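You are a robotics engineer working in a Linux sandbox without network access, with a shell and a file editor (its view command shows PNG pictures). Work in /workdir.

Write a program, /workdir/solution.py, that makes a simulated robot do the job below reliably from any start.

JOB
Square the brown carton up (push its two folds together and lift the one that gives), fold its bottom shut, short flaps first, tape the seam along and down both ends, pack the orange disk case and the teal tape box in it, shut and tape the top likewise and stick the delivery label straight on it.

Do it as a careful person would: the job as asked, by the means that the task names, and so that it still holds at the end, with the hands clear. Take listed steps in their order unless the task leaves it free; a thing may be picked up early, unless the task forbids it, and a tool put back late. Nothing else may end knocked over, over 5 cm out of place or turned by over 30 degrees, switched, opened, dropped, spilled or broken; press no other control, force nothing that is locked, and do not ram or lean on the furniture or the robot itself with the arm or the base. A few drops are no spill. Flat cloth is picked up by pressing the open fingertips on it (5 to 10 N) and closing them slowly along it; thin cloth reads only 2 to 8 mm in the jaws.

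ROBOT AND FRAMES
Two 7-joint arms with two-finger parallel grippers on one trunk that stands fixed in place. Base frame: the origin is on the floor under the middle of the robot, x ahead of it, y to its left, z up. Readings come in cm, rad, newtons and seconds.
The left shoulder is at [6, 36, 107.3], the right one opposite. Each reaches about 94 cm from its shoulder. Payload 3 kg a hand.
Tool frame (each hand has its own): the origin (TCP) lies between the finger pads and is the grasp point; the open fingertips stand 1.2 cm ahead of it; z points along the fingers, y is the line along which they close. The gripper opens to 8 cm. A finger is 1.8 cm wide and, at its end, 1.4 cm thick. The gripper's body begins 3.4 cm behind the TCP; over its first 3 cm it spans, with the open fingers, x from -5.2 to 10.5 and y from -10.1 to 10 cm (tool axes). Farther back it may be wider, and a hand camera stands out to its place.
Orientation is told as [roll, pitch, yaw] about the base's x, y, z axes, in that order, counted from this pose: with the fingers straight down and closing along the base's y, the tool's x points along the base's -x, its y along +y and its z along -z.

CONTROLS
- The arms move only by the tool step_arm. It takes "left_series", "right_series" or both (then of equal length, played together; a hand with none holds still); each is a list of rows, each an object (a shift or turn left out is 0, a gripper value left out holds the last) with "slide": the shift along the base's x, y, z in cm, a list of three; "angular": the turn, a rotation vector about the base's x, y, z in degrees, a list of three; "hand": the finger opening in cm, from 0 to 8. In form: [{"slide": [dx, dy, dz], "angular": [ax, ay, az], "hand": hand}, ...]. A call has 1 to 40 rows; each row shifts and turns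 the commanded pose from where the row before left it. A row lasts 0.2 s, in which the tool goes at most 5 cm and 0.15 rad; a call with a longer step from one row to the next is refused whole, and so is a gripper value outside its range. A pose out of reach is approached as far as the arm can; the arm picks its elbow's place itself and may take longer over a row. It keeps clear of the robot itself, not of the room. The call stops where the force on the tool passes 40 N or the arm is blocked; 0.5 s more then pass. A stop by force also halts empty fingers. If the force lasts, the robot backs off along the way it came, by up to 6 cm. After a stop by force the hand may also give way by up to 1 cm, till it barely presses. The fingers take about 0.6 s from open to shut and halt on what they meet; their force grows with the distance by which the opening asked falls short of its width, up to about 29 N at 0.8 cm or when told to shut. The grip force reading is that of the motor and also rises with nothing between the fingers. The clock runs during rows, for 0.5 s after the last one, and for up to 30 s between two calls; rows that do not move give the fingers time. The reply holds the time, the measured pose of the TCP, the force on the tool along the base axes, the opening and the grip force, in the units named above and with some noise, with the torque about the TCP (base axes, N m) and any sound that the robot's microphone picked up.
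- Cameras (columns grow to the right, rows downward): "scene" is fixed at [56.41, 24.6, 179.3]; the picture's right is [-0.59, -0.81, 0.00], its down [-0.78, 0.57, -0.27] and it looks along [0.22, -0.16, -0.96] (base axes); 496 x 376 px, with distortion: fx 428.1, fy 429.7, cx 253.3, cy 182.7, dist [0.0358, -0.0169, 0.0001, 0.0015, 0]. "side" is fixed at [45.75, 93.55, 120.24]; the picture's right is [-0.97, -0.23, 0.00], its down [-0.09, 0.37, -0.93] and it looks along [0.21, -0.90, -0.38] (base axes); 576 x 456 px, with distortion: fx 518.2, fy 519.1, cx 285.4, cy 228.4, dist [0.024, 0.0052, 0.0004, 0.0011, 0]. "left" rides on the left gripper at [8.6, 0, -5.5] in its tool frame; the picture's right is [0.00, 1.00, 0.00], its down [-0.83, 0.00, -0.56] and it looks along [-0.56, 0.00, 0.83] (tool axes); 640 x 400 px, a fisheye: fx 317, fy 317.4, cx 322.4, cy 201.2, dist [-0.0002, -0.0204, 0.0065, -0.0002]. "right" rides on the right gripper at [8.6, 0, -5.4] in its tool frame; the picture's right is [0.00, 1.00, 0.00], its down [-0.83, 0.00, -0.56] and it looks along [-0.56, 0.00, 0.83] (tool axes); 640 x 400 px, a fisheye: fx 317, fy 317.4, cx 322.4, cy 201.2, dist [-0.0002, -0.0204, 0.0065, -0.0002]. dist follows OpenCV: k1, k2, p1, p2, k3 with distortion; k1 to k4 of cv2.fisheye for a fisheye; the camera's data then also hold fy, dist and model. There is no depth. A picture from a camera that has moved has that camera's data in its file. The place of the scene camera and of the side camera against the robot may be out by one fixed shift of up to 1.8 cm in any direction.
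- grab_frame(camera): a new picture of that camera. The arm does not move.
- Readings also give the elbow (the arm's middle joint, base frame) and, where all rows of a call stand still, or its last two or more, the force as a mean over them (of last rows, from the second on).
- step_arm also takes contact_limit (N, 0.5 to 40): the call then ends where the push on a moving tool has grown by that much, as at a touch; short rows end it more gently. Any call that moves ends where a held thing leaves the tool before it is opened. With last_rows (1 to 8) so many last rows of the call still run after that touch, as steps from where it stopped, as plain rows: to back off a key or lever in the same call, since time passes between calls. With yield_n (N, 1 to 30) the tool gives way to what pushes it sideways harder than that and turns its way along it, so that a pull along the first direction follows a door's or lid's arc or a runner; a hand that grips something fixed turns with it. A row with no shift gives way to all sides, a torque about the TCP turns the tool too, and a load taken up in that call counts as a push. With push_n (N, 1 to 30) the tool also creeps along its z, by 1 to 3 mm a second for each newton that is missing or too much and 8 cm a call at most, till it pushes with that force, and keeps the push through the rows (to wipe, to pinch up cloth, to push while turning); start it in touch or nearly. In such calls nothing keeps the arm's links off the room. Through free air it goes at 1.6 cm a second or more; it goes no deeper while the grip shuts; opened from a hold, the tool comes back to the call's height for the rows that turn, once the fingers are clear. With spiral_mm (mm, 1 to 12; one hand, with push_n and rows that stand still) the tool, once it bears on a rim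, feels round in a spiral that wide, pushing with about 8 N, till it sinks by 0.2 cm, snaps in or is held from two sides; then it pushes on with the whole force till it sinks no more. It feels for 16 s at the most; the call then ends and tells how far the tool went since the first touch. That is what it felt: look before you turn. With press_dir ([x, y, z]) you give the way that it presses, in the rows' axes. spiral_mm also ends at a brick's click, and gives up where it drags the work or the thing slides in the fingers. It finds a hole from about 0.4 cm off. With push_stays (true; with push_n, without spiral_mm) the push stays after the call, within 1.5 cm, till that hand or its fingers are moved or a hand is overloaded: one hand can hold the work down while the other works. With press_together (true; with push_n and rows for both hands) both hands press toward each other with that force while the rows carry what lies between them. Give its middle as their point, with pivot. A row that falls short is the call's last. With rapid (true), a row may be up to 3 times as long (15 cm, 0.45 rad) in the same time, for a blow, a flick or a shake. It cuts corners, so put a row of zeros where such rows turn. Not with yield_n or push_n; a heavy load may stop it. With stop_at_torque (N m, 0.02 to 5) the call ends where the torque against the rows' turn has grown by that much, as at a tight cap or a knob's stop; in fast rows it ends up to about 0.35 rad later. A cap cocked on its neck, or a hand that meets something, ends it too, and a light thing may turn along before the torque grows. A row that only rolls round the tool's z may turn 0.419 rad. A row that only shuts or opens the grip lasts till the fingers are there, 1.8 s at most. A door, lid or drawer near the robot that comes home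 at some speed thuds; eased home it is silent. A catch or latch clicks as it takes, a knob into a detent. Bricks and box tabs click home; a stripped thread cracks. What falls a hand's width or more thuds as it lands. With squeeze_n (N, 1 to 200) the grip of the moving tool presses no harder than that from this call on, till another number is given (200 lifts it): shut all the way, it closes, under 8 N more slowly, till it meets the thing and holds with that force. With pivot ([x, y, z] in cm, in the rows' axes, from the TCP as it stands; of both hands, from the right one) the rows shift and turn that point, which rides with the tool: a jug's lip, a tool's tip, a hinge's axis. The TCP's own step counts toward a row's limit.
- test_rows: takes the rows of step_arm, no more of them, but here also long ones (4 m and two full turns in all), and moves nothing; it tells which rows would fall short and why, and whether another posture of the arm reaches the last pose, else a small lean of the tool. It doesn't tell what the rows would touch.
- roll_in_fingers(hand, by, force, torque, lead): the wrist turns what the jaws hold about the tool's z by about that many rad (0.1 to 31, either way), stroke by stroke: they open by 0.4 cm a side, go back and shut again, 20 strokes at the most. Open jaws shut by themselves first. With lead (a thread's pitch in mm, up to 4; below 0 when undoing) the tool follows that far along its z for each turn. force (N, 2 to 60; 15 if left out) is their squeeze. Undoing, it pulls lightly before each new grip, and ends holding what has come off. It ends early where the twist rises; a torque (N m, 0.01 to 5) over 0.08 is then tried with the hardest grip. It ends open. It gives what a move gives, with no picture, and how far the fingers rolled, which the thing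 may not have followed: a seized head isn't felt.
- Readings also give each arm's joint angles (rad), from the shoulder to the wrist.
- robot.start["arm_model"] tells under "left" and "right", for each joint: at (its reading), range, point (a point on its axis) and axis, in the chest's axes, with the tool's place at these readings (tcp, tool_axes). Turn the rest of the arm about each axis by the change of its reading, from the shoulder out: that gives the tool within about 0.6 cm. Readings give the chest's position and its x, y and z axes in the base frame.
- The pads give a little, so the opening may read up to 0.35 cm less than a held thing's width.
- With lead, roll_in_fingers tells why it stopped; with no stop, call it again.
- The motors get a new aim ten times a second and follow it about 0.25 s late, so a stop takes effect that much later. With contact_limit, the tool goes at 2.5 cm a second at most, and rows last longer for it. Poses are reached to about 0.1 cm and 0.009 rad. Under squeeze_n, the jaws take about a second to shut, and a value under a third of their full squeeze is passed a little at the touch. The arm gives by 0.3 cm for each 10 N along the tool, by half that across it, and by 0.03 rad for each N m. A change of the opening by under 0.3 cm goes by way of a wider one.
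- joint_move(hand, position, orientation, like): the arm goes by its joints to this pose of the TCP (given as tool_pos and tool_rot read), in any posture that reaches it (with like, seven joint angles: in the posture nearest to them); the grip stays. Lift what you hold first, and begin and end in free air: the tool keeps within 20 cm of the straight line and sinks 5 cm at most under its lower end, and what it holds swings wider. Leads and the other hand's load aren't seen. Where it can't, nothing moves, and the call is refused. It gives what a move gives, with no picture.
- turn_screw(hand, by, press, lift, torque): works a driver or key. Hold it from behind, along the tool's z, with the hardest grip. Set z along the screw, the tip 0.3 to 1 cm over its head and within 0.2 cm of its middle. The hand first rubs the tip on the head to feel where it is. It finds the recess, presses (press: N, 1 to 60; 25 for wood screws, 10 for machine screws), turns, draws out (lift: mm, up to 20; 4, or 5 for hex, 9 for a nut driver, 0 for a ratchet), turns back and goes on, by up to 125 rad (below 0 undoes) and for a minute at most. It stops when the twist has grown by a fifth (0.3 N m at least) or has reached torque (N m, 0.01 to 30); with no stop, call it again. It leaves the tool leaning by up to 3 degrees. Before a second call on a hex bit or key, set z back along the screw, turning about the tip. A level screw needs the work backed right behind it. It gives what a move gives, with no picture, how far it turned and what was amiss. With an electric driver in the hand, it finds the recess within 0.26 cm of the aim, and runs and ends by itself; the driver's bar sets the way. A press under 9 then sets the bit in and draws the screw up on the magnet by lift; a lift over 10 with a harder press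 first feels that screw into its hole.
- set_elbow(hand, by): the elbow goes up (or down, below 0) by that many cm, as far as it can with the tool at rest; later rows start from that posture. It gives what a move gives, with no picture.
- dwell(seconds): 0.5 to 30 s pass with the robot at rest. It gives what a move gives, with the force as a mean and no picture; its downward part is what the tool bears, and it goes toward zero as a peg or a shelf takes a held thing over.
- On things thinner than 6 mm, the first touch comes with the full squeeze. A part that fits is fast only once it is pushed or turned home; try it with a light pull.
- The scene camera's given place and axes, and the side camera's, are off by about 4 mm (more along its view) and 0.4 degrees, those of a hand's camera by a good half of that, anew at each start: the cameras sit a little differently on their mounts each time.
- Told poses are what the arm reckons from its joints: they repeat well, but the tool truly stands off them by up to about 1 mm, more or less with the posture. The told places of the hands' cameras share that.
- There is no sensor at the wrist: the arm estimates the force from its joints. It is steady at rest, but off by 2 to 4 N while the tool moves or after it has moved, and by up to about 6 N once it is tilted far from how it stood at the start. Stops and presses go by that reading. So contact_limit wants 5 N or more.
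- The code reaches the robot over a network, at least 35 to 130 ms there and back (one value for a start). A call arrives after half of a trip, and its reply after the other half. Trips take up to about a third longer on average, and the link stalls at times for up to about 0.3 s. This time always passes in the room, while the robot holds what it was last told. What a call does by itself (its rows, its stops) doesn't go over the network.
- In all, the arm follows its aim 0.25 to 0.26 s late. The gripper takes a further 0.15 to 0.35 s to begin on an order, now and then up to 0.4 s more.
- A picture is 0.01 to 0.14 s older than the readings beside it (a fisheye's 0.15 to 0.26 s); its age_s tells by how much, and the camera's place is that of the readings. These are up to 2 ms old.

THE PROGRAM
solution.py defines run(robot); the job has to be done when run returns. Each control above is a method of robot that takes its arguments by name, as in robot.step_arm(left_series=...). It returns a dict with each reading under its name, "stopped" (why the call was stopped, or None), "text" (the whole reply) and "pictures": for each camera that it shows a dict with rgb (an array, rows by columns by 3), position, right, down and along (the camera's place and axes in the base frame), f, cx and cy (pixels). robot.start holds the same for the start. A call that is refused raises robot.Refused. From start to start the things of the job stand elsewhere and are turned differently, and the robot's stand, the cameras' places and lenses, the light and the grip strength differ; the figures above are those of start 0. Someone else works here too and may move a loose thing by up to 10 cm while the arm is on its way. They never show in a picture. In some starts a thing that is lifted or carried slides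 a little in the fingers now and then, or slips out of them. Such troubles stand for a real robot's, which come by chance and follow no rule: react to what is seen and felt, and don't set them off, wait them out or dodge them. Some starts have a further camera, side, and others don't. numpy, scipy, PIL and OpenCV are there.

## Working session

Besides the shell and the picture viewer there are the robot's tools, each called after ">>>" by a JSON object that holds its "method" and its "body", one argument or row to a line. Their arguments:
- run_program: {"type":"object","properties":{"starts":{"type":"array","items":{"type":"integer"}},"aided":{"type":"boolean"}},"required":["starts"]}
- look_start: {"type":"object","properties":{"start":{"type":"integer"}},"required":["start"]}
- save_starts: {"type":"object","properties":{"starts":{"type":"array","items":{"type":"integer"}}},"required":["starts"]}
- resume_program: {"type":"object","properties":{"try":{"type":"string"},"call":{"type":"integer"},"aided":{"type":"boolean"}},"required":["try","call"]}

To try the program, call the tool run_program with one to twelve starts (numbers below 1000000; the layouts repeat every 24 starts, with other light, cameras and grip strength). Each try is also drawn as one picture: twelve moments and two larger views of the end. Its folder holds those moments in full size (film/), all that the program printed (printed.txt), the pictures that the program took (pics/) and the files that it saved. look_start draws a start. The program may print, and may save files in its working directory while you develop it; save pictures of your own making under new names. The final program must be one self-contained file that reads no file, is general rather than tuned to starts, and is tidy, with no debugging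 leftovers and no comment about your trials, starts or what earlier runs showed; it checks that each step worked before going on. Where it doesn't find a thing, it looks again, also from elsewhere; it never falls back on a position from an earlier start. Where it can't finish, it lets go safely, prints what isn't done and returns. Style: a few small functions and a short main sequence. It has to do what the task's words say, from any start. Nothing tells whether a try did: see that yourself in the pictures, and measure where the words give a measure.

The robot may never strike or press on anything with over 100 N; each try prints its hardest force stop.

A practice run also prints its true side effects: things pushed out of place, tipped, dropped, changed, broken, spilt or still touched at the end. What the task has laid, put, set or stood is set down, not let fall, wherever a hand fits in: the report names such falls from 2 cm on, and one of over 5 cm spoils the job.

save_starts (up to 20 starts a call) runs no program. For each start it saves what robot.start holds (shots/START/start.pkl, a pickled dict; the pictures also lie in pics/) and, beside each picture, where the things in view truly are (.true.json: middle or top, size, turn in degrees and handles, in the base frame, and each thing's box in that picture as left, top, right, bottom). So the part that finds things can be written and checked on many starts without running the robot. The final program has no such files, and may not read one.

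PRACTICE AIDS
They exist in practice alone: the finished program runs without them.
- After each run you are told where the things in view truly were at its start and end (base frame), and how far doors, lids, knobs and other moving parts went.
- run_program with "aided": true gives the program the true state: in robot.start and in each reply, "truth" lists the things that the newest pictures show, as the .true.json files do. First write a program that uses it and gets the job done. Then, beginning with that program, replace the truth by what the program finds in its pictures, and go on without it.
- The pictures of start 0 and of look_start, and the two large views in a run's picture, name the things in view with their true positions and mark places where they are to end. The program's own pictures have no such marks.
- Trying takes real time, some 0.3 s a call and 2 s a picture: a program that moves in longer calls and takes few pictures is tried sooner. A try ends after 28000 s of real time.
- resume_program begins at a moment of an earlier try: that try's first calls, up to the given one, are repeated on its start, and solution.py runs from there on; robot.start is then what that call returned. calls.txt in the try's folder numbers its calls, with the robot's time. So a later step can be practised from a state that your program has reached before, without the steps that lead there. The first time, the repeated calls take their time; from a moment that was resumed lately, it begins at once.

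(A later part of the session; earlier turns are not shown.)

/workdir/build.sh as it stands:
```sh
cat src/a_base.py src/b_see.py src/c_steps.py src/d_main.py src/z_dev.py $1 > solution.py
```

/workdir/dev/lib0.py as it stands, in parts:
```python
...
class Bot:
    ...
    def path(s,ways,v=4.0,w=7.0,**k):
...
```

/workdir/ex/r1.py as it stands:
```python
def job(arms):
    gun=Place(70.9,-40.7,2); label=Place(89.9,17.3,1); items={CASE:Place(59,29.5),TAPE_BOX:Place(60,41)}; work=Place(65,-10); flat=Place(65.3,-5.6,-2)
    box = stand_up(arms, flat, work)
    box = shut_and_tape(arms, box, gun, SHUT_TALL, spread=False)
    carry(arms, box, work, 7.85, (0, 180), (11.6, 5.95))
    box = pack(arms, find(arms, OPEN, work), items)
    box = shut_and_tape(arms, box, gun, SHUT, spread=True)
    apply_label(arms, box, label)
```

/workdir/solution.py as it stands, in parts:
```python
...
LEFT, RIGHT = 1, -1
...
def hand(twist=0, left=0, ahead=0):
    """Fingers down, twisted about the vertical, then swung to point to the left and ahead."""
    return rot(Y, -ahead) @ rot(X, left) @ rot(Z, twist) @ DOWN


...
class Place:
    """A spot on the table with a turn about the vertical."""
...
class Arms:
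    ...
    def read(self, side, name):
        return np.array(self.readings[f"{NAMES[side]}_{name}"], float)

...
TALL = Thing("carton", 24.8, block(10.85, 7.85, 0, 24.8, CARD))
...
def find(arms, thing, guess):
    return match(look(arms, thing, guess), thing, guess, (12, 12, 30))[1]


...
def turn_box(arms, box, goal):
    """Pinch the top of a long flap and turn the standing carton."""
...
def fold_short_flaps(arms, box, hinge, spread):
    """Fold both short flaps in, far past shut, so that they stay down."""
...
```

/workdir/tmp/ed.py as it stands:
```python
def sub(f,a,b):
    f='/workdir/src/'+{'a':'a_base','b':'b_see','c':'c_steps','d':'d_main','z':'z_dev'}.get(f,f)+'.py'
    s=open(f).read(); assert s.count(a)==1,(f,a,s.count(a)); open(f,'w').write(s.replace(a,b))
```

```bash
cd /workdir; ls runs | tr '\n' ' '; echo; tail -20 runs/034_start14/moves.txt; tail -5 runs/034_start14/texts.txt | cut -c1-900; cat runs/034_start14/printed.txt | tail -20; ls runs/034_start14 runs/034_start14/film
```

```text
003_start1 004_start1 005_start14 006_start14 007_start14 008_start14 009_start14 010_start1 010_start14 011_start1 012_start14 013_start14 014_start14 015_start14 016_start14 017_start14 018_start14 019_start14 020_start14 021_start14 022_start14 023_start14 024_start14 025_start14 026_start14 027_start1 027_start6 027_start7 028_start1 028_start14 029_start1 029_start14 030_start14 031_start14 032_start14 033_start14 034_start14 
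#9 take_pictures:324 t135.6 | l p[55.17 15.74 108.93] F[-0.8 -0.3 0.8] o8.01 j1.0 | r p[55.15 -12.3 108.91] F[-2.0 0.0 1.2] o8.01 j1.0  
#13 carry:382 t142.7 | l p[66.13 15.35 86.17] F[-0.9 -0.5 0.2] o5.0 j1.3 | r p[64.9 -11.77 86.22] F[-0.3 -1.1 0.8] o5.0 j1.7  
#14 carry:383 t144.1 | l p[66.1 13.87 86.24] F[-0.5 4.7 0.5] o4.97 j1.3 | r p[65.03 -10.33 86.26] F[-1.3 -7.7 1.2] o5.0 j1.7  
#15 carry:385 t152.2 | l p[68.48 2.33 88.86] F[-1.1 5.6 -0.6] o5.0 j0.9 | r p[68.29 -22.29 88.94] F[-1.1 -6.0 0.3] o5.0 j1.6  
#16 carry:386 t155.0 | l p[68.32 3.14 87.83] F[-0.5 -0.2 -0.2] o5.0 j0.9 | r p[68.33 -23.25 87.9] F[1.0 -1.0 0.7] o5.0 j1.6  
#17 carry:387 t157.1 | l p[68.39 12.17 105.38] F[-0.6 -0.5 -0.9] o5.0 j1.2 | r p[68.32 -32.28 105.49] F[-0.2 -1.4 0.6] o5.0 j1.8  
#18 take_pictures:323 t162.5 | l p[54.8 3.93 109.0] F[-0.6 -1.2 0.4] o8.01 j1.0 | r p[54.73 -24.01 109.09] F[0.2 0.5 -1.1] o8.01 j1.0  
#19 take_pictures:324 t163.7 | l p[54.8 3.93 109.0] F[-0.8 -1.3 0.4] o8.01 j1.0 | r p[54.72 -24.0 109.09] F[-0.5 0.4 -1.6] o8.01 j1.0  
#23 make_room:354 t167.2 | l p[51.96 29.96 109.06] F[-0.3 -1.8 0.0] o8.01 j1.1 | r p[54.74 -24.02 109.08] F[0.3 -0.1 -0.6] o8.01 j1.0  
#24 turn_box:396 t169.8 | l p[51.94 29.93 109.06] F[-0.4 -1.4 -0.4] o8.01 j1.1 | r p[57.31 -9.93 97.81] F[-0.6 0.4 0.6] o5.0 j0.9  
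#25 turn_box:397 t171.2 | l p[51.96 29.95 109.05] F[0.1 -1.0 -0.6] o8.01 j1.1 | r p[57.28 -9.97 97.79] F[-0.5 0.6 0.5] o0.32 j0.9  
#26 turn_box:399 t172.8 | l p[51.97 29.95 109.04] F[0.6 -1.4 -0.2] o8.01 j1.1 | r p[57.31 -9.91 100.3] F[-0.6 -1.3 -1.4] o0.32 j0.9  
#27 turn_box:400 t176.7 | l p[51.96 29.94 109.05] F[-0.1 -1.2 0.0] o8.01 j1.1 | r p[65.08 -17.68 100.28] F[0.9 -0.1 -1.7] o0.32 j1.0  
#28 turn_box:401 t178.4 | l p[51.96 29.94 109.06] F[-0.3 -0.8 0.1] o8.01 j1.1 | r p[65.01 -17.7 97.79] F[0.8 -0.7 -1.4] o0.32 j0.9  
#29 turn_box:402 t179.8 | l p[51.96 29.94 109.05] F[-0.2 -0.6 0.3] o8.01 j1.1 | r p[65.02 -17.72 97.79] F[1.3 -0.3 -0.6] o4.03 j0.9  
#30 turn_box:403 t181.1 | l p[51.99 29.94 109.04] F[0.0 -0.3 0.4] o8.01 j1.1 | r p[65.02 -17.7 107.77] F[-0.3 -0.4 0.6] o4.03 j1.2  
#31 take_pictures:323 t185.8 | l p[54.82 4.15 108.99] F[0.1 0.2 1.7] o8.01 j1.0 | r p[54.81 -24.13 108.94] F[0.5 -0.5 0.7] o8.01 j1.0  
#32 take_pictures:324 t186.9 | l p[54.84 4.12 109.04] F[-0.4 -0.7 1.6] o8.01 j1.0 | r p[54.81 -24.11 108.97] F[0.6 -1.0 1.4] o8.01 j1.0  
#36 fold_short_flaps:440 t192.2 | l p[50.73 -9.74 99.03] F[-1.0 -1.2 1.2] o0.0 j0.8 | r p[80.07 -10.33 99.19] F[-2.0 0.2 -1.3] o0.0 j0.8  
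#37 fold_short_flaps:441 t198.7 | l p[53.33 -9.83 93.79] F[-2.1 0.0 2.9] o7.98 j0.6 | r p[78.21 -10.44 95.24] F[0.1 0.0 5.1] o7.94 j0.7  stopped in row 27 (right hand): the force on the tool passed its limit at 43 N (the readings are from after th
right joints allow a turn about the tool's z of: [1.745, -0.873]
chest position: [-0.02, 0.02, 107.29]
chest axes: [[1.0, 0.0, 0.0003], [0.0, 1.0, -0.0001], [-0.0003, 0.0001, 1.0]]
stops so far: 1, the hardest at 43 N
stopped in row 27 (right hand): the force on the tool passed its limit at 43 N (the readings are from after the stop); the commanded pose is now the measured one
1 #12 TUBE 65.8 1.5 -0 s0.33 e 0.26 -0.25 2.0 z 7.87 th 92.3 
2 #22 TALL 66.5 -9.6 -85 s0.18 e 1.57 0.40 5.3 z 12.40 th 90.0 
3 #35 TALL 67.2 -10.0 2 s0.19 e 1.57 0.08 1.4 z 12.40 th 84.5 
   STOP fold_short_flaps 441 stopped in row 27 (right hand): the force on the tool passed its limit at 43 N (the readings are from after the stop); the commanded pose is now the m
FAILED stopped in row 27 (right hand): the force on the tool passed its limit at 43 N (the readings are from after the stop); the commanded pose is now the measured one ['job:770', 'shut_and_tape:620', 'fold_short_flaps:441', 'both:153', 'follow:145'] [0.274, 0.449, 0.506, 1.955, -0.19, 0.579, -0.707] [0.07, 0.691, 0.318, 1.489, -0.096, 0.717, -1.244]
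runs/034_start14:
calls.txt
film
film.png
look01_TUBE.pkl
look02_TALL.pkl
look03_TALL.pkl
moves.txt
pics
printed.txt
solution.py
texts.txt

runs/034_start14/film:
00_98s.png
01_99s.png
02_114s.png
03_128s.png
04_134s.png
05_144s.png
06_152s.png
07_165s.png
08_177s.png
09_187s.png
10_199s.png
11_199s.png
```

```bash
cd /workdir; grep -n "def short_flaps" -A32 runs/015_start14/solution.py; grep -n "def overbend" -A28 runs/015_start14/solution.py; tail -40 runs/015_start14/solution.py; cat runs/015_start14/printed.txt | cut -c1-260 | tail -50
```

```text
189:def short_flaps(b,c,zh):
190-    both(b,[sides(c,20,zh+10,60,8),sides(c,13.5,zh+5,60)])
191-    both(b,[sides(c,8.1,zh+5,60)],v=1); b.show('in'); state(b,'a0')
192-    for k,h in enumerate((2.5,0.2,-1.0)):
193-        both(b,[sides(c,8.1,zh+h,60)],v=0.6); b.show(f'h{h}'); state(b,f'a{k+1}')
194-    both(b,[sides(c,8.1,zh+3,60),sides(c,20,zh+11,60)],v=1.5); state(b,'a4')
195-def pinch_yaw(b,c,goal,ztop):
196-    R=rot(Z,90)@R0; p=V(c[0]-7.675,c[1],ztop-2)
197-    
198-    b.path({'right':[(b.cmd['right'][0]+Z*8,R,5),(p+Z*6,R),(p,R)]})
199-    b.go('right',g=0,squeeze_n=200); b.show('pinch')
200-    b.go('right',p+Z*1.2,v=0.6); state(b,'y0'); b.show('lift')
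201-    way=[]
202-    for a in range(6,91,6):
203-        q=c+(goal-c)*a/90; way.append((V(q[0],q[1],ztop-0.8)-rot(Z,a)@X*7.675,rot(Z,a)@R))
204-    b.path({'right':way}); state(b,'y1')
205-    b.go('right',way[-1][0]-Z*1.2,v=0.6); b.go('right',g=4); b.go('right',way[-1][0]+Z*6)
206-    return state(b,'y2')
207-def long_flaps(b,c,zh):
208-    both(b,[sides(c,18,zh+14,40,6),sides(c,11,zh+6,40)])
209-    both(b,[sides(c,7.5,zh+5.5,40),sides(c,5.2,zh+4.8,40)],v=1); b.show('l30'); state(b,'l0')
210-    both(b,[sides(c,3.6,zh+3,40),sides(c,3,zh+1.2,40)],v=1); b.show('l75'); state(b,'l1')
211-    both(b,[sides(c,3,zh+0.1,40)],v=0.5); b.show('l90'); state(b,'l2')
212-    both(b,[sides(c,4,zh+4,40),sides(c,14,zh+12,40)],v=2); return state(b,'l3')
213-def ends(c,d,h,g=None):
214-    out={}
215-    for n,sg in HANDS:
216-        R=rot(Y,-8 if sg<0 else 0)@side_hand(sg,12)
217-        inner=4.7*np.sign(R[0,1]*sg)
218-        out[n]=tipped(V(c[0]-sg*(10.675-d),c[1],h),R,V(0,inner,1.2))+(g,)
219-    return out
220-def overbend(b,c,zh):
221-    both(b,[ends(c,2.4,zh+12,8),ends(c,2.4,zh+3)])
220:def overbend(b,c,zh):
221-    both(b,[ends(c,2.4,zh+12,8),ends(c,2.4,zh+3)])
222-    for k,(d,h,t) in enumerate([(2.4,-1.2,0),(2.4,-2.0,0),(2.2,-3.0,0),(2.2,-3.0,6),(1.9,-3.5,0)]):
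223-        both(b,[ends(c,2.4,zh+0.5),ends(c,d,zh+h)],v=0.7)
224-        if t: b.call('dwell',seconds=t)
225-        b.show(f'deep{k}'); state(b,f'o{k}')
226-        both(b,[ends(c,2.4,zh+3)],v=1.5); r=state(b,f'r{k}')
227-    both(b,[ends(c,2.4,zh+12)])
228-    return r
229-def run(robot):
230-    b=Bot(robot)
231-    mid,C,th,fl=state(b,'s0')
232-    mid,C,th,fl=overbend(b,mid,91.8)
233-    if min(fl[k] for k in fl if k[0] in('left','right') and k[1]=='bottom')>76: long_flaps(b,mid,92.2)
    both(b,[sides(c,8.1,zh+3,60),sides(c,20,zh+11,60)],v=1.5); state(b,'a4')
def pinch_yaw(b,c,goal,ztop):
    R=rot(Z,90)@R0; p=V(c[0]-7.675,c[1],ztop-2)
    
    b.path({'right':[(b.cmd['right'][0]+Z*8,R,5),(p+Z*6,R),(p,R)]})
    b.go('right',g=0,squeeze_n=200); b.show('pinch')
    b.go('right',p+Z*1.2,v=0.6); state(b,'y0'); b.show('lift')
    way=[]
    for a in range(6,91,6):
        q=c+(goal-c)*a/90; way.append((V(q[0],q[1],ztop-0.8)-rot(Z,a)@X*7.675,rot(Z,a)@R))
    b.path({'right':way}); state(b,'y1')
    b.go('right',way[-1][0]-Z*1.2,v=0.6); b.go('right',g=4); b.go('right',way[-1][0]+Z*6)
    return state(b,'y2')
def long_flaps(b,c,zh):
    both(b,[sides(c,18,zh+14,40,6),sides(c,11,zh+6,40)])
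    both(b,[sides(c,7.5,zh+5.5,40),sides(c,5.2,zh+4.8,40)],v=1); b.show('l30'); state(b,'l0')
    both(b,[sides(c,3.6,zh+3,40),sides(c,3,zh+1.2,40)],v=1); b.show('l75'); state(b,'l1')
    both(b,[sides(c,3,zh+0.1,40)],v=0.5); b.show('l90'); state(b,'l2')
    both(b,[sides(c,4,zh+4,40),sides(c,14,zh+12,40)],v=2); return state(b,'l3')
def ends(c,d,h,g=None):
    out={}
    for n,sg in HANDS:
        R=rot(Y,-8 if sg<0 else 0)@side_hand(sg,12)
        inner=4.7*np.sign(R[0,1]*sg)
        out[n]=tipped(V(c[0]-sg*(10.675-d),c[1],h),R,V(0,inner,1.2))+(g,)
    return out
def overbend(b,c,zh):
    both(b,[ends(c,2.4,zh+12,8),ends(c,2.4,zh+3)])
    for k,(d,h,t) in enumerate([(2.4,-1.2,0),(2.4,-2.0,0),(2.2,-3.0,0),(2.2,-3.0,6),(1.9,-3.5,0)]):
        both(b,[ends(c,2.4,zh+0.5),ends(c,d,zh+h)],v=0.7)
        if t: b.call('dwell',seconds=t)
        b.show(f'deep{k}'); state(b,f'o{k}')
        both(b,[ends(c,2.4,zh+3)],v=1.5); r=state(b,f'r{k}')
    both(b,[ends(c,2.4,zh+12)])
    return r
def run(robot):
    b=Bot(robot)
    mid,C,th,fl=state(b,'s0')
    mid,C,th,fl=overbend(b,mid,91.8)
    if min(fl[k] for k in fl if k[0] in('left','right') and k[1]=='bottom')>76: long_flaps(b,mid,92.2)
s0 mid 66.40 -8.12 87.40 | u 1.00 0.00 -0.00 | w -0.00 0.00 -1.00 | th 86.8 ft=1 rb=56 Kt=1 lb=57
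deep0 t 110.4 | l p[53.53 -7.98 92.38] F[-1.8 0.2 10.0] o8.01 | r p[79.33 -8.45 93.02] F[-1.6 -1.9 10.4] o8.01
o0 mid 66.40 -8.15 87.39 | u 1.00 -0.00 0.00 | w 0.00 0.00 -1.00 | th 87.4 fb=-2 ft=2 rb=119 Kb=-2 Kt=1 lb=118
r0 mid 66.40 -8.20 87.41 | u 1.00 0.00 -0.00 | w -0.00 -0.00 -1.00 | th 86.6 fb=-2 ft=1 rb=65 Kb=-2 Kt=1 lb=61
deep1 t 114.4 | l p[53.6 -7.9 91.39] F[3.4 -1.4 5.4] o8.01 | r p[79.14 -8.35 91.8] F[-4.0 0.7 6.1] o8.01
o1 mid 66.40 -8.15 87.40 | u 1.00 0.00 0.00 | w 0.00 -0.00 -1.00 | th 87.5 fb=-2 ft=1 rb=141 Kb=-2 Kt=1 lb=137
r1 mid 66.40 -8.17 87.40 | u 1.00 0.02 -0.00 | w -0.00 -0.00 -1.00 | th 87.4 fb=-1 ft=1 rb=88 Kb=-1 Kt=1 lb=71
deep2 t 118.9 | l p[53.35 -7.89 90.36] F[2.2 -0.1 4.8] o8.01 | r p[79.31 -8.35 90.81] F[-3.4 -1.5 3.1] o8.01
o2 mid 66.31 -8.18 87.40 | u 1.00 0.02 0.00 | w 0.00 0.00 -1.00 | th 87.4 fb=-1 ft=1 rb=156 Kb=-1 Kt=1 lb=153
r2 mid 66.28 -8.20 87.40 | u 1.00 0.07 0.00 | w 0.00 -0.00 -1.00 | th 87.4 fb=-1 ft=1 rb=94 Kb=-1 Kt=1 lb=93
deep3 t 130.2 | l p[53.37 -7.89 90.38] F[1.8 -1.4 3.4] o8.01 | r p[79.38 -8.3 90.81] F[-3.3 -0.9 2.7] o8.01
o3 mid 66.30 -8.20 87.40 | u 1.00 0.07 -0.00 | w -0.00 -0.00 -1.00 | th 87.2 fb=-1 ft=1 rb=157 Kb=-1 Kt=1 lb=151
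r3 mid 66.30 -8.18 87.40 | u 0.99 0.13 -0.00 | w -0.00 -0.00 -1.00 | th 87.4 fb=-1 ft=1 rb=101 Kb=-1 Kt=1 lb=101
deep4 t 134.9 | l p[53.08 -7.89 89.82] F[0.7 -1.6 4.2] o8.01 | r p[79.62 -8.32 90.28] F[-5.9 -0.6 3.4] o8.01
o4 mid 66.31 -8.18 87.40 | u 0.99 0.13 -0.00 | w -0.00 -0.00 -1.00 | th 87.5 fb=-1 ft=1 rb=162 Kb=-1 Kt=1 lb=158
r4 mid 66.23 -8.14 87.40 | u 0.97 0.24 -0.00 | w -0.00 -0.00 -1.00 | th 87.4 fb=-1 ft=1 rb=103 Kb=-1 Kt=1 lb=102
l30 t 142.8 | l p[66.49 -2.64 98.79] F[2.5 4.1 2.1] o6.05 | r p[66.2 -13.56 98.66] F[-3.1 -3.2 3.4] o6.02
l0 mid 66.28 -8.14 87.41 | u 1.00 0.06 0.00 | w 0.00 0.00 -1.00 | th 92.4 fb=34 ft=1 rb=97 Kb=33 Kt=1 lb=93
l75 t 144.7 | l p[66.36 -5.12 95.36] F[1.1 -1.3 6.0] o6.05 | r p[66.19 -11.13 95.26] F[-2.3 -0.1 6.4] o6.02
l1 mid 66.28 -8.15 87.40 | u 1.00 0.06 0.00 | w 0.00 0.00 -1.00 | th 92.4 fb=75 ft=1 rb=97 Kb=73 lb=93
l90 t 146.1 | l p[66.28 -5.22 94.23] F[0.9 -3.6 7.4] o6.02 | r p[66.22 -11.08 94.15] F[-1.4 1.7 6.7] o5.98
l2 mid 66.28 -8.15 87.40 | u 1.00 0.06 0.00 | w 0.00 0.00 -1.00 | th 92.4 fb=88 ft=1 rb=97 Kb=86 lb=93
l3 mid 66.10 -8.20 87.40 | u 1.00 0.05 -0.00 | w -0.00 0.00 -1.00 | th 87.4 fb=44 ft=1 rb=96 Kb=43 lb=92
```

View /workdir/runs/034_start14/film/11_199s.png

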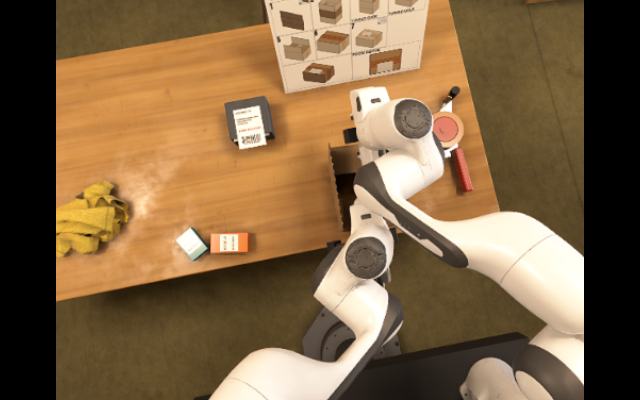

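```bash
cd /workdir; cat > tmp/e1.py <<'E'
import sys; sys.path.insert(0,'/workdir/tmp')
from ed import sub
sub('c','''    """The left hand serves the near flap, the right one the far flap, each with the finger nearer the middle."""
    axes = hand(-90 * side, -12 * side, 0 if side == LEFT else 15)
''','''    """The left hand serves the near or left flap, the right hand the other, each with its inner finger."""
    axes = hand(-90 * side, -12 * side, 0 if side == LEFT else 15)
    if box.yaw < -45:
        axes, aside = hand(90, 12), 0
''')
sub('d','''    turn_box(arms, find(arms, TALL, Place(work.x, work.y, -90)), work)
    return find(arms, TALL, work)
''','''    box = find(arms, TALL, Place(work.x, work.y, -90))
    fold_short_flaps(arms, box, 16.85, False)
    turn_box(arms, find(arms, TALL, box), work)
    return find(arms, TALL, work)
''')
sub('d','''    fold_short_flaps(arms, box, top - 0.55, spread)
    box = find(arms, shape, box)
''','''    if spread:
        fold_short_flaps(arms, box, top - 0.55, spread)
        box = find(arms, shape, box)
''')
E
python3 tmp/e1.py; sh build.sh ex/r1.py; python3 -c "import ast;ast.parse(open('solution.py').read())"
```

```text
(no output)
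```

>>> {"method": "resume_program", "body": {
  "try": "030_start14",
  "call": 56,
  "aided": true
}}

```text
start 14: the program ran to its end; ended at 358 s after 103 calls; force stops 0; side effects: none; picture: runs/035_start14/film.png
truly, at the start (base frame, cm): brown carton middle [70.3, -3.3, 75.2], turned -100.0 degrees; orange disk case middle [57.4, 18.0, 76.7], turned -9.0 degrees; brown carton inside top [66.2, -2.5, 82.8], turned -100.0 degrees; teal tape box middle [70.2, 26.7, 76.2], turned 119.0 degrees; delivery label middle [89.5, 17.5, 82.5], turned -90.0 degrees; brown carton back bottom flap middle [59.2, -16.5, 76.1], turned to 0.0 degrees (shut 90.0, open 0.0); brown carton right bottom flap middle [59.0, -19.5, 75.4], turned to -0.0 degrees (shut 90.0, open 0.0); brown carton back wall middle [67.7, -18.0, 76.1], turned to 178.0 degrees (shut 90.0, open 0.0); brown carton right wall middle [67.1, -21.0, 75.4], turned to 2.0 degrees (shut 90.0, open 0.0); brown carton front bottom flap middle [61.8, -1.8, 75.2], turned to 0.0 degrees (shut 90.0, open 0.0); brown carton left bottom flap middle [62.7, 1.1, 75.8], turned to 0.0 degrees (shut 90.0, open 0.0); label feeder middle [92.1, 17.5, 78.7], turned -90.0 degrees; brown carton left wall middle [70.9, -0.3, 75.8], turned to 2.0 degrees (shut 90.0, open 0.0); brown carton back top flap middle [76.2, -19.6, 76.1], turned to 0.0 degrees (shut 90.0, open 0.0); brown carton right top flap middle [75.2, -22.5, 75.4], turned to -0.0 degrees (shut 90.0, open 0.0); brown carton left top flap middle [79.0, -1.8, 75.8], turned to 0.0 degrees (shut 90.0, open 0.0)
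truly, at the end (base frame, cm): brown carton middle [65.3, -17.8, 80.0], turned -180.0 degrees; orange disk case middle [58.8, 29.5, 76.7], turned -9.0 degrees; brown carton inside top [65.3, -10.1, 75.8], turned -180.0 degrees; teal tape box middle [60.5, 40.4, 76.2], turned 120.0 degrees; delivery label middle [89.5, 17.5, 82.5], turned -90.0 degrees; brown carton left top flap middle [75.6, -10.1, 88.3], turned to -0.0 degrees (shut 90.0, open 0.0); brown carton right top flap middle [54.3, -10.2, 88.3], turned to -0.0 degrees (shut 90.0, open 0.0); brown carton left wall middle [75.6, -10.1, 80.0], turned to 87.4 degrees (shut 90.0, open 0.0); brown carton right wall middle [54.3, -10.2, 80.0], turned to 87.4 degrees (shut 90.0, open 0.0); brown carton back top flap middle [64.6, 0.4, 87.4], turned to -49.8 degrees (shut 90.0, open 0.0); brown carton front top flap middle [65.3, -20.7, 87.3], turned to -49.0 degrees (shut 90.0, open 0.0); brown carton back wall middle [64.6, -2.5, 80.1], turned to 92.6 degrees (shut 90.0, open 0.0); brown carton left bottom flap middle [71.8, -10.2, 75.9], turned to 94.3 degrees (shut 90.0, open 0.0); brown carton right bottom flap middle [58.1, -10.0, 75.9], turned to 94.6 degrees (shut 90.0, open 0.0); brown carton back bottom flap middle [64.6, -6.3, 75.2], turned to 89.7 degrees (shut 90.0, open 0.0); brown carton front bottom flap middle [65.3, -14.0, 75.2], turned to 89.7 degrees (shut 90.0, open 0.0)
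truly, parts that move: brown carton back bottom flap turns from 90 (shut) to 0 (open) degrees: 0 at the start, 0 to 90.4 on the way, 89.7 at the end; brown carton right bottom flap turns from 90 (shut) to 0 (open) degrees: -0 at the start, -0 to 164.5 on the way, 94.6 at the end; brown carton back wall turns from 90 (shut) to 0 (open) degrees: 178 at the start, 45 to 178 on the way, 92.6 at the end; brown carton right wall turns from 90 (shut) to 0 (open) degrees: 2 at the start, 2 to 135 on the way, 87.4 at the end; brown carton front bottom flap turns from 90 (shut) to 0 (open) degrees: 0 at the start, -2 to 90.2 on the way, 89.7 at the end; brown carton left bottom flap turns from 90 (shut) to 0 (open) degrees: 0 at the start, 0 to 163.9 on the way, 94.3 at the end; brown carton left wall turns from 90 (shut) to 0 (open) degrees: 2 at the start, 2 to 135 on the way, 87.4 at the end; brown carton back top flap turns from 90 (shut) to 0 (open) degrees: 0 at the start, -100.2 to 1.2 on the way, -49.8 at the end
1 #12 TUBE 65.8 1.6 -1 s0.34 e 0.26 -0.19 1.8 z 7.87 th 92.3 
2 #22 TALL 66.5 -9.7 -84 s0.16 e 1.64 0.34 5.8 z 12.40 th 89.7 
3 #31 TALL 63.8 -10.1 -100 s0.15 e -1.12 -0.26 -9.8 z 12.40 th 88.9 lb=98 rb=98
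4 #44 TALL 65.1 -9.9 2 s0.21 e -0.04 0.06 1.4 z 12.40 th 87.4 lb=98 rb=98
5 #53 SHUT_TALL 65.2 -9.9 -0 s0.36 e 0.12 0.16 0.0 z 12.40 th 87.7 Kb=42 fb=42 lb=98 rb=98
6 #60 GUN 71.0 -40.5 2 s0.69 e 0.11 -0.41 0.0 z 2.9
7 #89 SHUT_TALL 65.2 -9.9 1 s0.35 e 0.02 0.19 0.4 z 12.40 th 87.4 Kb=90 fb=90 lb=98 rb=98
8 #99 OPEN 65.4 -9.8 2 s0.24 e 0.40 0.19 1.6 z 5.04 th 87.4 Kb=90 fb=90 lb=94 rb=95 [58.8, 29.5, 76.7] [60.5, 40.4, 76.2]
FAILED a hand fell short of its pose ['job:777', 'pack:639', 'spread_flaps:489', 'both:153', 'follow:145'] [-0.264, 0.59, 1.1, 1.95, -0.508, 0.808, -0.511] [0.347, 0.602, -0.024, 1.538, 0.202, 0.702, -1.4]
```

```bash
cd /workdir; sed -n 485,491p runs/035_start14/solution.py; cut -c1-210 runs/035_start14/moves.txt | tail -62; tail -32 runs/035_start14/texts.txt | cut -c1-400
```

```text
    arms.both(long, (0, 9, 0, 7), (0, 4, 1.7), (0, 0, 1.7))
    arms.both(long, *[(angle,) for angle in range(0, 101, 10)], step=1.5)
    arms.both(long, (70, 2, 1), (45, 6, 1), (45, 12))
    arms.both(short, (2.2, 16, 8, 10), (2.2, 11), (2.2, 5.3))
    arms.both(short, (0, 5.3, 3.6), *[(0.9 - 5.3 * sin(a), 5.3 * cos(a), 3.6) for a in range(12, 53, 10)], step=1)
    arms.both(short, (-0.5, 6, 3.6), (0, 11, 3.6), (0, 15, 3.6, 18))
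#25 fold_short_flaps:444 t180.1 | l p[64.56 3.47 89.52] F[-0.9 -3.8 2.8] o8.01 j0.6 | r p[64.62 -23.49 89.56] F[-0.2 1.7 2.7] o8.01 j0.4  
#26 fold_short_flaps:445 t183.0 | l p[64.64 2.99 107.98] F[-1.0 -0.5 -0.7] o8.01 j1.0 | r p[64.62 -22.87 108.04] F[-0.6 0.9 -1.4] o7.94 j0.8  
#27 take_pictures:323 t185.5 | l p[54.76 4.0 108.94] F[0.8 0.2 1.3] o8.01 j1.0 | r p[54.64 -24.05 108.99] F[-0.2 0.8 0.9] o7.94 j1.0  
#28 take_pictures:324 t186.6 | l p[54.74 3.99 108.96] F[0.3 0.2 1.8] o8.01 j1.0 | r p[54.65 -24.04 109.02] F[-0.1 -0.3 1.1] o7.94 j1.0  
#32 make_room:354 t190.4 | l p[51.96 30.1 108.98] F[-0.4 -2.7 0.0] o8.01 j1.1 | r p[54.65 -24.05 109.02] F[-1.0 0.2 1.1] o7.94 j1.0  
#33 turn_box:396 t192.8 | l p[52.0 30.03 108.99] F[-1.5 -2.8 0.0] o8.01 j1.1 | r p[57.21 -9.73 97.92] F[-1.6 0.6 -1.1] o4.97 j0.9  
#34 turn_box:397 t194.3 | l p[52.02 30.06 108.98] F[-1.4 -2.0 -0.2] o8.01 j1.1 | r p[57.21 -9.75 97.87] F[-2.2 0.8 -1.6] o0.32 j0.9  
#35 turn_box:399 t195.9 | l p[52.03 30.06 108.97] F[-1.2 -1.9 0.2] o8.01 j1.1 | r p[57.22 -9.67 100.34] F[-0.4 0.3 -2.2] o0.32 j0.9  
#36 turn_box:400 t199.9 | l p[52.03 30.06 108.97] F[-0.8 -2.7 0.4] o8.01 j1.1 | r p[65.03 -17.59 100.3] F[-1.5 1.6 -2.9] o0.32 j1.0  
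#37 turn_box:401 t201.6 | l p[52.01 30.06 108.98] F[-1.0 -2.9 0.0] o8.01 j1.1 | r p[65.0 -17.68 97.87] F[0.4 0.3 -2.0] o0.32 j0.9  
#38 turn_box:402 t202.8 | l p[52.02 30.06 108.98] F[-1.0 -2.9 -0.1] o8.01 j1.1 | r p[65.0 -17.68 97.87] F[-0.2 0.3 -2.4] o4.03 j0.9  
#39 turn_box:403 t204.2 | l p[52.01 30.05 108.98] F[-1.1 -2.5 -0.2] o8.01 j1.1 | r p[64.98 -17.63 107.83] F[-1.1 -0.4 -1.1] o4.03 j1.1  
#40 take_pictures:323 t208.9 | l p[54.87 4.21 108.98] F[-2.4 0.4 -0.5] o8.01 j1.0 | r p[54.77 -24.16 109.06] F[-1.6 -1.3 1.0] o8.01 j1.0  
#41 take_pictures:324 t210.0 | l p[54.86 4.23 108.99] F[-1.6 0.4 -0.4] o8.01 j1.0 | r p[54.78 -24.14 109.06] F[-1.1 -1.1 1.2] o8.01 j1.0  
#45 fold_long_flaps:459 t214.6 | l p[65.05 8.01 96.83] F[-1.4 -0.7 -0.7] o7.0 j0.8 | r p[65.11 -27.97 96.83] F[-1.3 -2.2 0.9] o7.0 j1.4  
#46 fold_long_flaps:460 t218.7 | l p[65.19 -6.55 94.25] F[0.1 5.2 6.3] o7.0 j0.6 | r p[65.24 -13.36 94.26] F[0.0 -3.9 5.0] o7.0 j1.0  
#47 fold_long_flaps:461 t220.1 | l p[65.04 -3.67 98.35] F[-0.4 -0.3 0.9] o7.0 j0.7 | r p[65.12 -16.34 98.36] F[-0.7 -0.2 -0.4] o7.0 j1.0  
#48 fold_long_flaps:462 t221.7 | l p[64.95 8.03 105.93] F[-2.4 0.1 -0.4] o7.0 j0.9 | r p[65.1 -27.93 105.87] F[-1.5 -0.4 0.1] o7.0 j1.4  
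#49 take_pictures:323 t224.4 | l p[54.82 4.21 109.02] F[0.4 -0.9 -0.8] o8.01 j1.0 | r p[54.94 -24.15 108.99] F[0.5 -0.7 -0.9] o8.01 j1.0  
#50 take_pictures:324 t225.6 | l p[54.82 4.16 109.0] F[-0.4 -1.1 -0.4] o8.01 j1.0 | r p[54.95 -24.14 109.0] F[-0.1 -0.4 -0.6] o8.01 j1.0  
#54 make_room:354 t229.3 | l p[52.0 30.01 109.0] F[0.1 -0.9 -1.3] o8.01 j1.1 | r p[54.95 -24.13 109.0] F[0.3 0.4 -0.6] o8.01 j1.0  
#55 take_pictures:323 t232.5 | l p[52.01 29.96 109.02] F[-0.6 0.3 -0.9] o8.01 j1.1 | r p[67.44 -48.24 98.97] F[-1.7 0.5 -0.8] o8.01 j0.9  
#56 take_pictures:324 t233.7 | l p[52.01 29.96 109.02] F[-0.5 0.3 -0.9] o8.01 j1.1 | r p[67.43 -48.24 98.97] F[-1.7 0.3 -0.8] o8.01 j0.9  
#58 take_pictures:323 t236.3 | l p[51.99 29.97 109.03] F[-0.7 0.0 -1.3] o8.01 j1.1 | r p[65.76 -39.56 94.94] F[-1.0 -0.1 0.8] o8.01 j0.7  
#59 take_pictures:324 t237.5 | l p[52.0 29.97 109.02] F[-0.4 -0.1 -1.0] o8.01 j1.1 | r p[65.78 -39.55 94.95] F[-0.5 -0.1 0.7] o8.01 j0.7  
#61 take_gun:500 t240.8 | l p[52.01 29.96 109.02] F[0.3 -1.0 -0.3] o8.01 j1.1 | r p[71.06 -40.52 78.07] F[-1.0 0.4 -0.3] o5.98 j0.7  
#62 take_gun:501 t242.3 | l p[52.01 29.96 109.02] F[0.1 -1.1 -0.4] o8.01 j1.1 | r p[71.06 -40.52 78.07] F[-0.1 0.4 0.3] o2.2 j0.7  
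#63 take_gun:503 t245.2 | l p[52.03 29.96 109.01] F[-0.1 -1.3 -0.8] o8.01 j1.1 | r p[70.98 -40.52 107.94] F[-1.7 1.7 -5.8] o2.2 j1.2  
#64 hold_shut:470 t248.6 | l p[57.41 -10.11 99.12] F[-0.8 -0.6 0.6] o8.01 j0.9 | r p[70.99 -40.51 107.98] F[-1.8 -0.2 -4.8] o2.2 j1.2  
#65 hold_shut:473 t250.6 | l p[57.35 -10.1 97.9] F[-1.0 -0.6 1.8] o7.35 j0.9 | r p[71.0 -40.52 107.97] F[-1.1 0.4 -4.7] o2.2 j1.2  
#66 hold_shut:473 t252.3 | l p[57.37 -10.12 97.21] F[-1.5 0.0 3.0] o5.84 j0.8 | r p[71.0 -40.52 107.98] F[-0.8 0.7 -5.0] o2.2 j1.2  
#67 hold_shut:473 t253.8 | l p[57.42 -10.15 96.24] F[-1.1 -0.5 5.8] o4.76 j0.8 | r p[71.0 -40.52 107.98] F[-1.0 1.1 -5.0] o2.2 j1.2  
#68 hold_shut:473 t255.4 | l p[57.41 -10.15 95.16] F[-0.7 0.3 7.8] o3.92 j0.8 | r p[70.99 -40.52 107.98] F[-0.5 2.3 -5.4] o2.2 j1.2  
#69 hold_shut:474 t257.1 | l p[57.44 -10.16 93.91] F[-2.1 0.2 10.6] o3.88 j0.8 | r p[70.98 -40.52 107.99] F[-0.8 2.7 -5.2] o2.2 j1.2  
#70 run_tape:526 t263.6 | l p[57.42 -10.14 93.8] F[-2.1 0.4 8.8] o3.92 j0.8 | r p[81.73 -10.34 107.22] F[-0.5 -0.8 -1.8] o2.2 j1.6  
#71 run_tape:527 t265.6 | l p[57.39 -10.15 93.8] F[-3.0 0.7 8.8] o3.92 j0.8 | r p[79.95 -10.34 107.14] F[5.8 -2.1 -5.0] o2.2 j1.5 rip 
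#72 run_tape:528 t270.7 | l p[57.42 -10.16 93.78] F[-1.7 -1.0 7.6] o3.92 j0.8 | r p[73.1 -10.33 112.23] F[1.2 -0.7 -4.0] o2.2 j1.5  
#73 run_tape:529 t275.7 | l p[65.09 -4.35 95.78] F[-0.5 0.7 -0.7] o7.94 j0.5 | r p[73.07 -10.35 112.34] F[0.3 -0.6 2.0] o2.2 j1.5 snap, rip 
#74 run_tape:530 t277.6 | l p[65.07 -4.37 93.93] F[-2.4 0.3 9.6] o7.94 j0.5 | r p[73.05 -10.34 112.34] F[0.8 -0.4 0.6] o2.2 j1.5  
#75 run_tape:531 t286.2 | l p[65.08 -4.4 93.89] F[-1.3 -0.8 7.3] o7.94 j0.5 | r p[43.56 -10.34 110.08] F[-0.9 -0.6 -2.8] o2.2 j1.4 rip, rip, rip, rip 
#76 run_tape:531 t289.1 | l p[65.08 -4.39 93.89] F[-1.1 -0.9 7.0] o7.94 j0.5 | r p[38.5 -10.34 105.51] F[-0.7 0.2 -5.4] o2.2 j1.4  
#77 run_tape:532 t292.5 | l p[65.12 -4.39 93.89] F[-0.5 -0.7 6.6] o7.94 j0.5 | r p[39.87 -10.37 101.7] F[-1.4 -1.6 -4.3] o2.2 j1.5  
#78 run_tape:533 t295.8 | l p[65.16 -4.38 93.88] F[0.5 -1.3 6.1] o7.94 j0.5 | r p[43.87 -10.38 104.74] F[-2.8 -0.2 -7.5] o2.2 j1.5 rip, snap 
#79 run_tape:534 t300.2 | l p[65.15 -4.37 93.88] F[0.7 -1.0 6.6] o7.94 j0.5 | r p[53.11 -32.37 123.6] F[-0.2 -0.2 -4.2] o2.2 j1.9  
#80 run_tape:535 t302.8 | l p[65.07 4.15 107.84] F[-0.9 -1.8 0.4] o7.94 j0.7 | r p[53.13 -32.39 123.63] F[-0.3 -0.7 -5.0] o2.2 j1.9  
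#81 put_gun:507 t309.7 | l p[65.05 4.12 107.82] F[-0.6 -0.8 1.6] o7.94 j0.7 | r p[71.0 -40.56 79.59] F[-0.3 0.5 -2.8] o2.2 j0.7  
#82 put_gun:508 t311.4 | l p[65.05 4.12 107.82] F[-0.3 -0.6 1.1] o7.94 j0.7 | r p[70.99 -40.54 78.07] F[-0.4 0.3 1.6] o2.2 j0.6  
#83 put_gun:509 t313.6 | l p[65.06 4.11 107.82] F[-0.5 -0.7 1.3] o7.94 j0.7 | r p[70.9 -40.55 78.08] F[0.5 0.8 -0.7] o5.98 j0.6  
#84 put_gun:510 t315.5 | l p[65.07 4.1 107.81] F[-1.4 -0.4 1.6] o7.94 j0.7 | r p[70.95 -40.61 99.87] F[-0.8 -0.5 0.9] o5.98 j1.0  
#85 take_pictures:323 t318.3 | l p[54.81 3.95 108.99] F[-1.5 -0.1 0.1] o7.94 j1.0 | r p[54.86 -24.2 108.86] F[-1.3 -0.5 -2.8] o7.98 j1.0  
#86 take_pictures:324 t319.5 | l p[54.84 3.98 108.98] F[-1.4 -0.4 -0.5] o7.94 j1.0 | r p[54.88 -24.19 108.85] F[-1.7 -0.4 -2.6] o7.98 j1.0  
#90 carry:382 t325.1 | l p[65.01 0.59 86.84] F[-1.9 1.8 0.2] o6.96 j0.4 | r p[65.21 -20.86 86.89] F[-2.3 -0.3 1.2] o7.0 j1.5  
#91 carry:383 t326.6 | l p[65.17 -0.9 86.91] F[-1.9 7.7 -0.7] o6.96 j0.3 | r p[65.26 -19.43 86.94] F[-0.5 -7.6 -0.4] o7.0 j1.5  
#92 carry:385 t335.3 | l p[65.06 -0.71 82.36] F[-2.2 4.5 0.1] o6.96 j0.5 | r p[65.04 -19.35 82.41] F[-0.4 -6.1 -1.9] o7.0 j1.4  
#93 carry:386 t337.4 | l p[65.02 0.26 81.34] F[-1.8 0.0 -0.2] o6.96 j0.5 | r p[65.0 -20.33 81.32] F[0.2 -2.3 -0.5] o7.0 j1.4  
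#94 carry:387 t339.6 | l p[65.04 9.26 105.32] F[-0.9 -0.9 0.0] o6.96 j0.8 | r p[64.92 -29.32 105.4] F[-0.5 -1.0 -0.1] o7.0 j1.6  
#95 take_pictures:323 t345.2 | l p[54.93 3.96 108.99] F[-2.2 -1.1 0.7] o7.94 j1.0 | r p[54.86 -23.98 108.98] F[0.4 -1.6 -1.9] o7.98 j1.0  
#96 take_pictures:324 t346.3 | l p[54.95 3.98 108.99] F[-2.2 -0.9 0.5] o7.94 j1.0 | r p[54.88 -23.98 108.98] F[0.8 -1.5 -1.5] o7.98 j1.0  
#100 spread_flaps:486 t350.2 | l p[65.03 -4.68 91.63] F[-0.7 0.5 -0.7] o6.96 j0.8 | r p[64.97 -15.46 91.67] F[-1.0 1.0 -0.7] o7.0 j0.8  
#101 spread_flaps:487 t353.3 | l p[65.01 2.32 85.65] F[-2.6 1.5 4.9] o6.96 j0.6 | r p[64.96 -22.48 85.69] F[-1.2 -1.3 2.8] o7.0 j0.7  
#102 spread_flaps:488 t355.4 | l p[64.97 0.78 102.15] F[-1.5 -0.8 -0.9] o6.96 j0.9 | r p[64.86 -20.93 102.17] F[-0.5 0.7 -0.7] o7.0 j1.0  
#103 spread_flaps:489 t358.1 | l p[51.82 -7.96 97.58] F[-1.8 0.4 0.3] o7.94 j0.8 | r p[77.65 -10.28 97.89] F[-1.6 0.9 0.0] o7.98 j0.7  
right_contact_force: [-0.5, 0.7, -0.7]
right_wrist_torque: [-0.05, 0.2, -0.11]
right_opening: 7.0
right_grip_force: 0.0
right_joint angles: [0.368, 0.209, -0.209, 1.958, 0.471, 0.977, -1.676]
right_elbow: [20.11, -32.41, 136.51]
left joints allow a turn about the tool's z of: [3.142, -3.316]
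right joints allow a turn about the tool's z of: [3.84, -1.92]
chest position: [-0.0, -0.0, 107.29]
chest axes: [[1.0, 0.0, 0.0001], [0.0, 1.0, 0.0001], [-0.0001, -0.0001, 1.0]]
#103 time_s: 358.1
left_tool_pos: [51.82, -7.96, 97.58]
left_tool_rot: [0.0, -0.213, -1.569]
left_contact_force: [-1.8, 0.4, 0.3]
left_wrist_torque: [-0.03, -0.27, 0.11]
left_opening: 7.94
left_grip_force: 0.1
left_joint angles: [-0.264, 0.59, 1.1, 1.95, -0.508, 0.808, -0.511]
left_elbow: [27.91, 34.29, 131.49]
left hand out of reach, approached as far as the arm can: row 7 (row 7: the arm would meet the other arm; short by 2.0 cm and 0.0 rad)
right_tool_pos: [77.65, -10.28, 97.89]
right_tool_rot: [-0.262, -0.204, 1.623]
right_contact_force: [-1.6, 0.9, 0.0]
right_wrist_torque: [-0.08, -0.08, -0.12]
right_opening: 7.98
right_grip_force: 0.1
right_joint angles: [0.347, 0.602, -0.024, 1.538, 0.202, 0.702, -1.4]
right_elbow: [29.31, -27.8, 128.7]
left joints allow a turn about the tool's z of: [3.491, -2.967]
right joints allow a turn about the tool's z of: [0.0, -0.873]
chest position: [0.02, 0.03, 107.29]
chest axes: [[1.0, 0.0, -0.0001], [0.0, 1.0, -0.0002], [0.0001, 0.0002, 1.0]]
```

View /workdir/runs/035_start14/film.png

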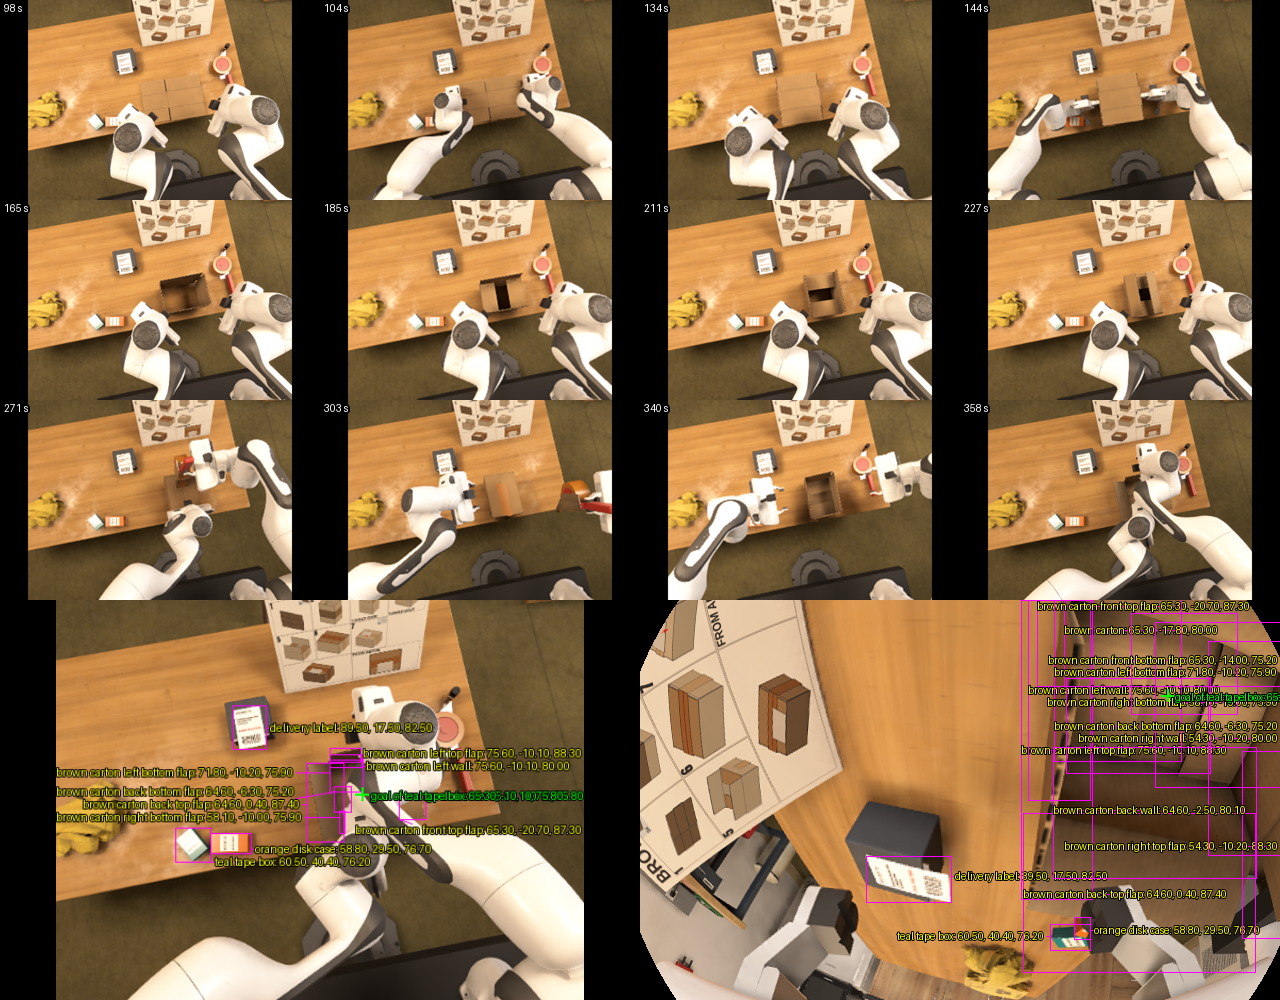

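```bash
cd /workdir; cat tmp/looks.py; python3 tmp/looks.py tmp/o.png 2 1 runs/035_start14/look04* runs/035_start14/look05* runs/035_start14/look07* runs/035_start14/look08*; tail -12 runs/035_start14/calls.txt | cut -c1-150; grep -h "snap" runs/0[12]*/printed.txt | cut -c1-160 | head -12
```

```text
import pickle,cv2,numpy as np,sys
def load(f):
    pics,ex=pickle.load(open(f,'rb'))
    for p in pics:
        p['rgb']=cv2.imdecode(p['rgb'],1)
        for k in('position','right','down','along'): p[k]=np.array(p[k],float)
    return pics,ex
def sheet(out,ims,cols,scale):
    ims=[cv2.resize(i,None,fx=scale,fy=scale,interpolation=cv2.INTER_AREA) for i in ims]
    h=max(i.shape[0] for i in ims); w=max(i.shape[1] for i in ims)
    S=np.zeros((h*((len(ims)+cols-1)//cols),w*cols,3),np.uint8)
    for k,i in enumerate(ims): S[k//cols*h:k//cols*h+i.shape[0],k%cols*w:k%cols*w+i.shape[1]]=i
    cv2.imwrite(out,S)
if __name__=='__main__':
    ims=[]
    for f in sys.argv[4:]:
        for p in load(f)[0]:
            if p['cam'] in('left','right'):
                i=p['rgb'][::-1,::-1,::-1].copy(); cv2.putText(i,f[5:]+' '+p['cam'],(3,392),0,0.55,(0,255,255),2); ims.append(i)
    sheet(sys.argv[1],ims,int(sys.argv[2]),float(sys.argv[3]))
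148 335.3 s step_arm
149 337.4 s step_arm
150 339.6 s step_arm
151 345.2 s step_arm
152 346.3 s dwell
153 346.5 s grab_frame
154 346.7 s grab_frame
155 347.6 s grab_frame
156 350.2 s step_arm
157 353.3 s step_arm
158 355.4 s step_arm
159 358.1 s step_arm
   > heard: snap, rip
   > heard: snap <class 'str'>
   > heard: snap
    pack(b,box,Place((63.7,30.5),-101),2.4,3.75); box=find_box(b,'packed2'); b.snap('packed','left')
   > heard: snap
   > heard: snap, rip, rip, rip
   > heard: rip, rip, snap, rip
   > heard: snap
```

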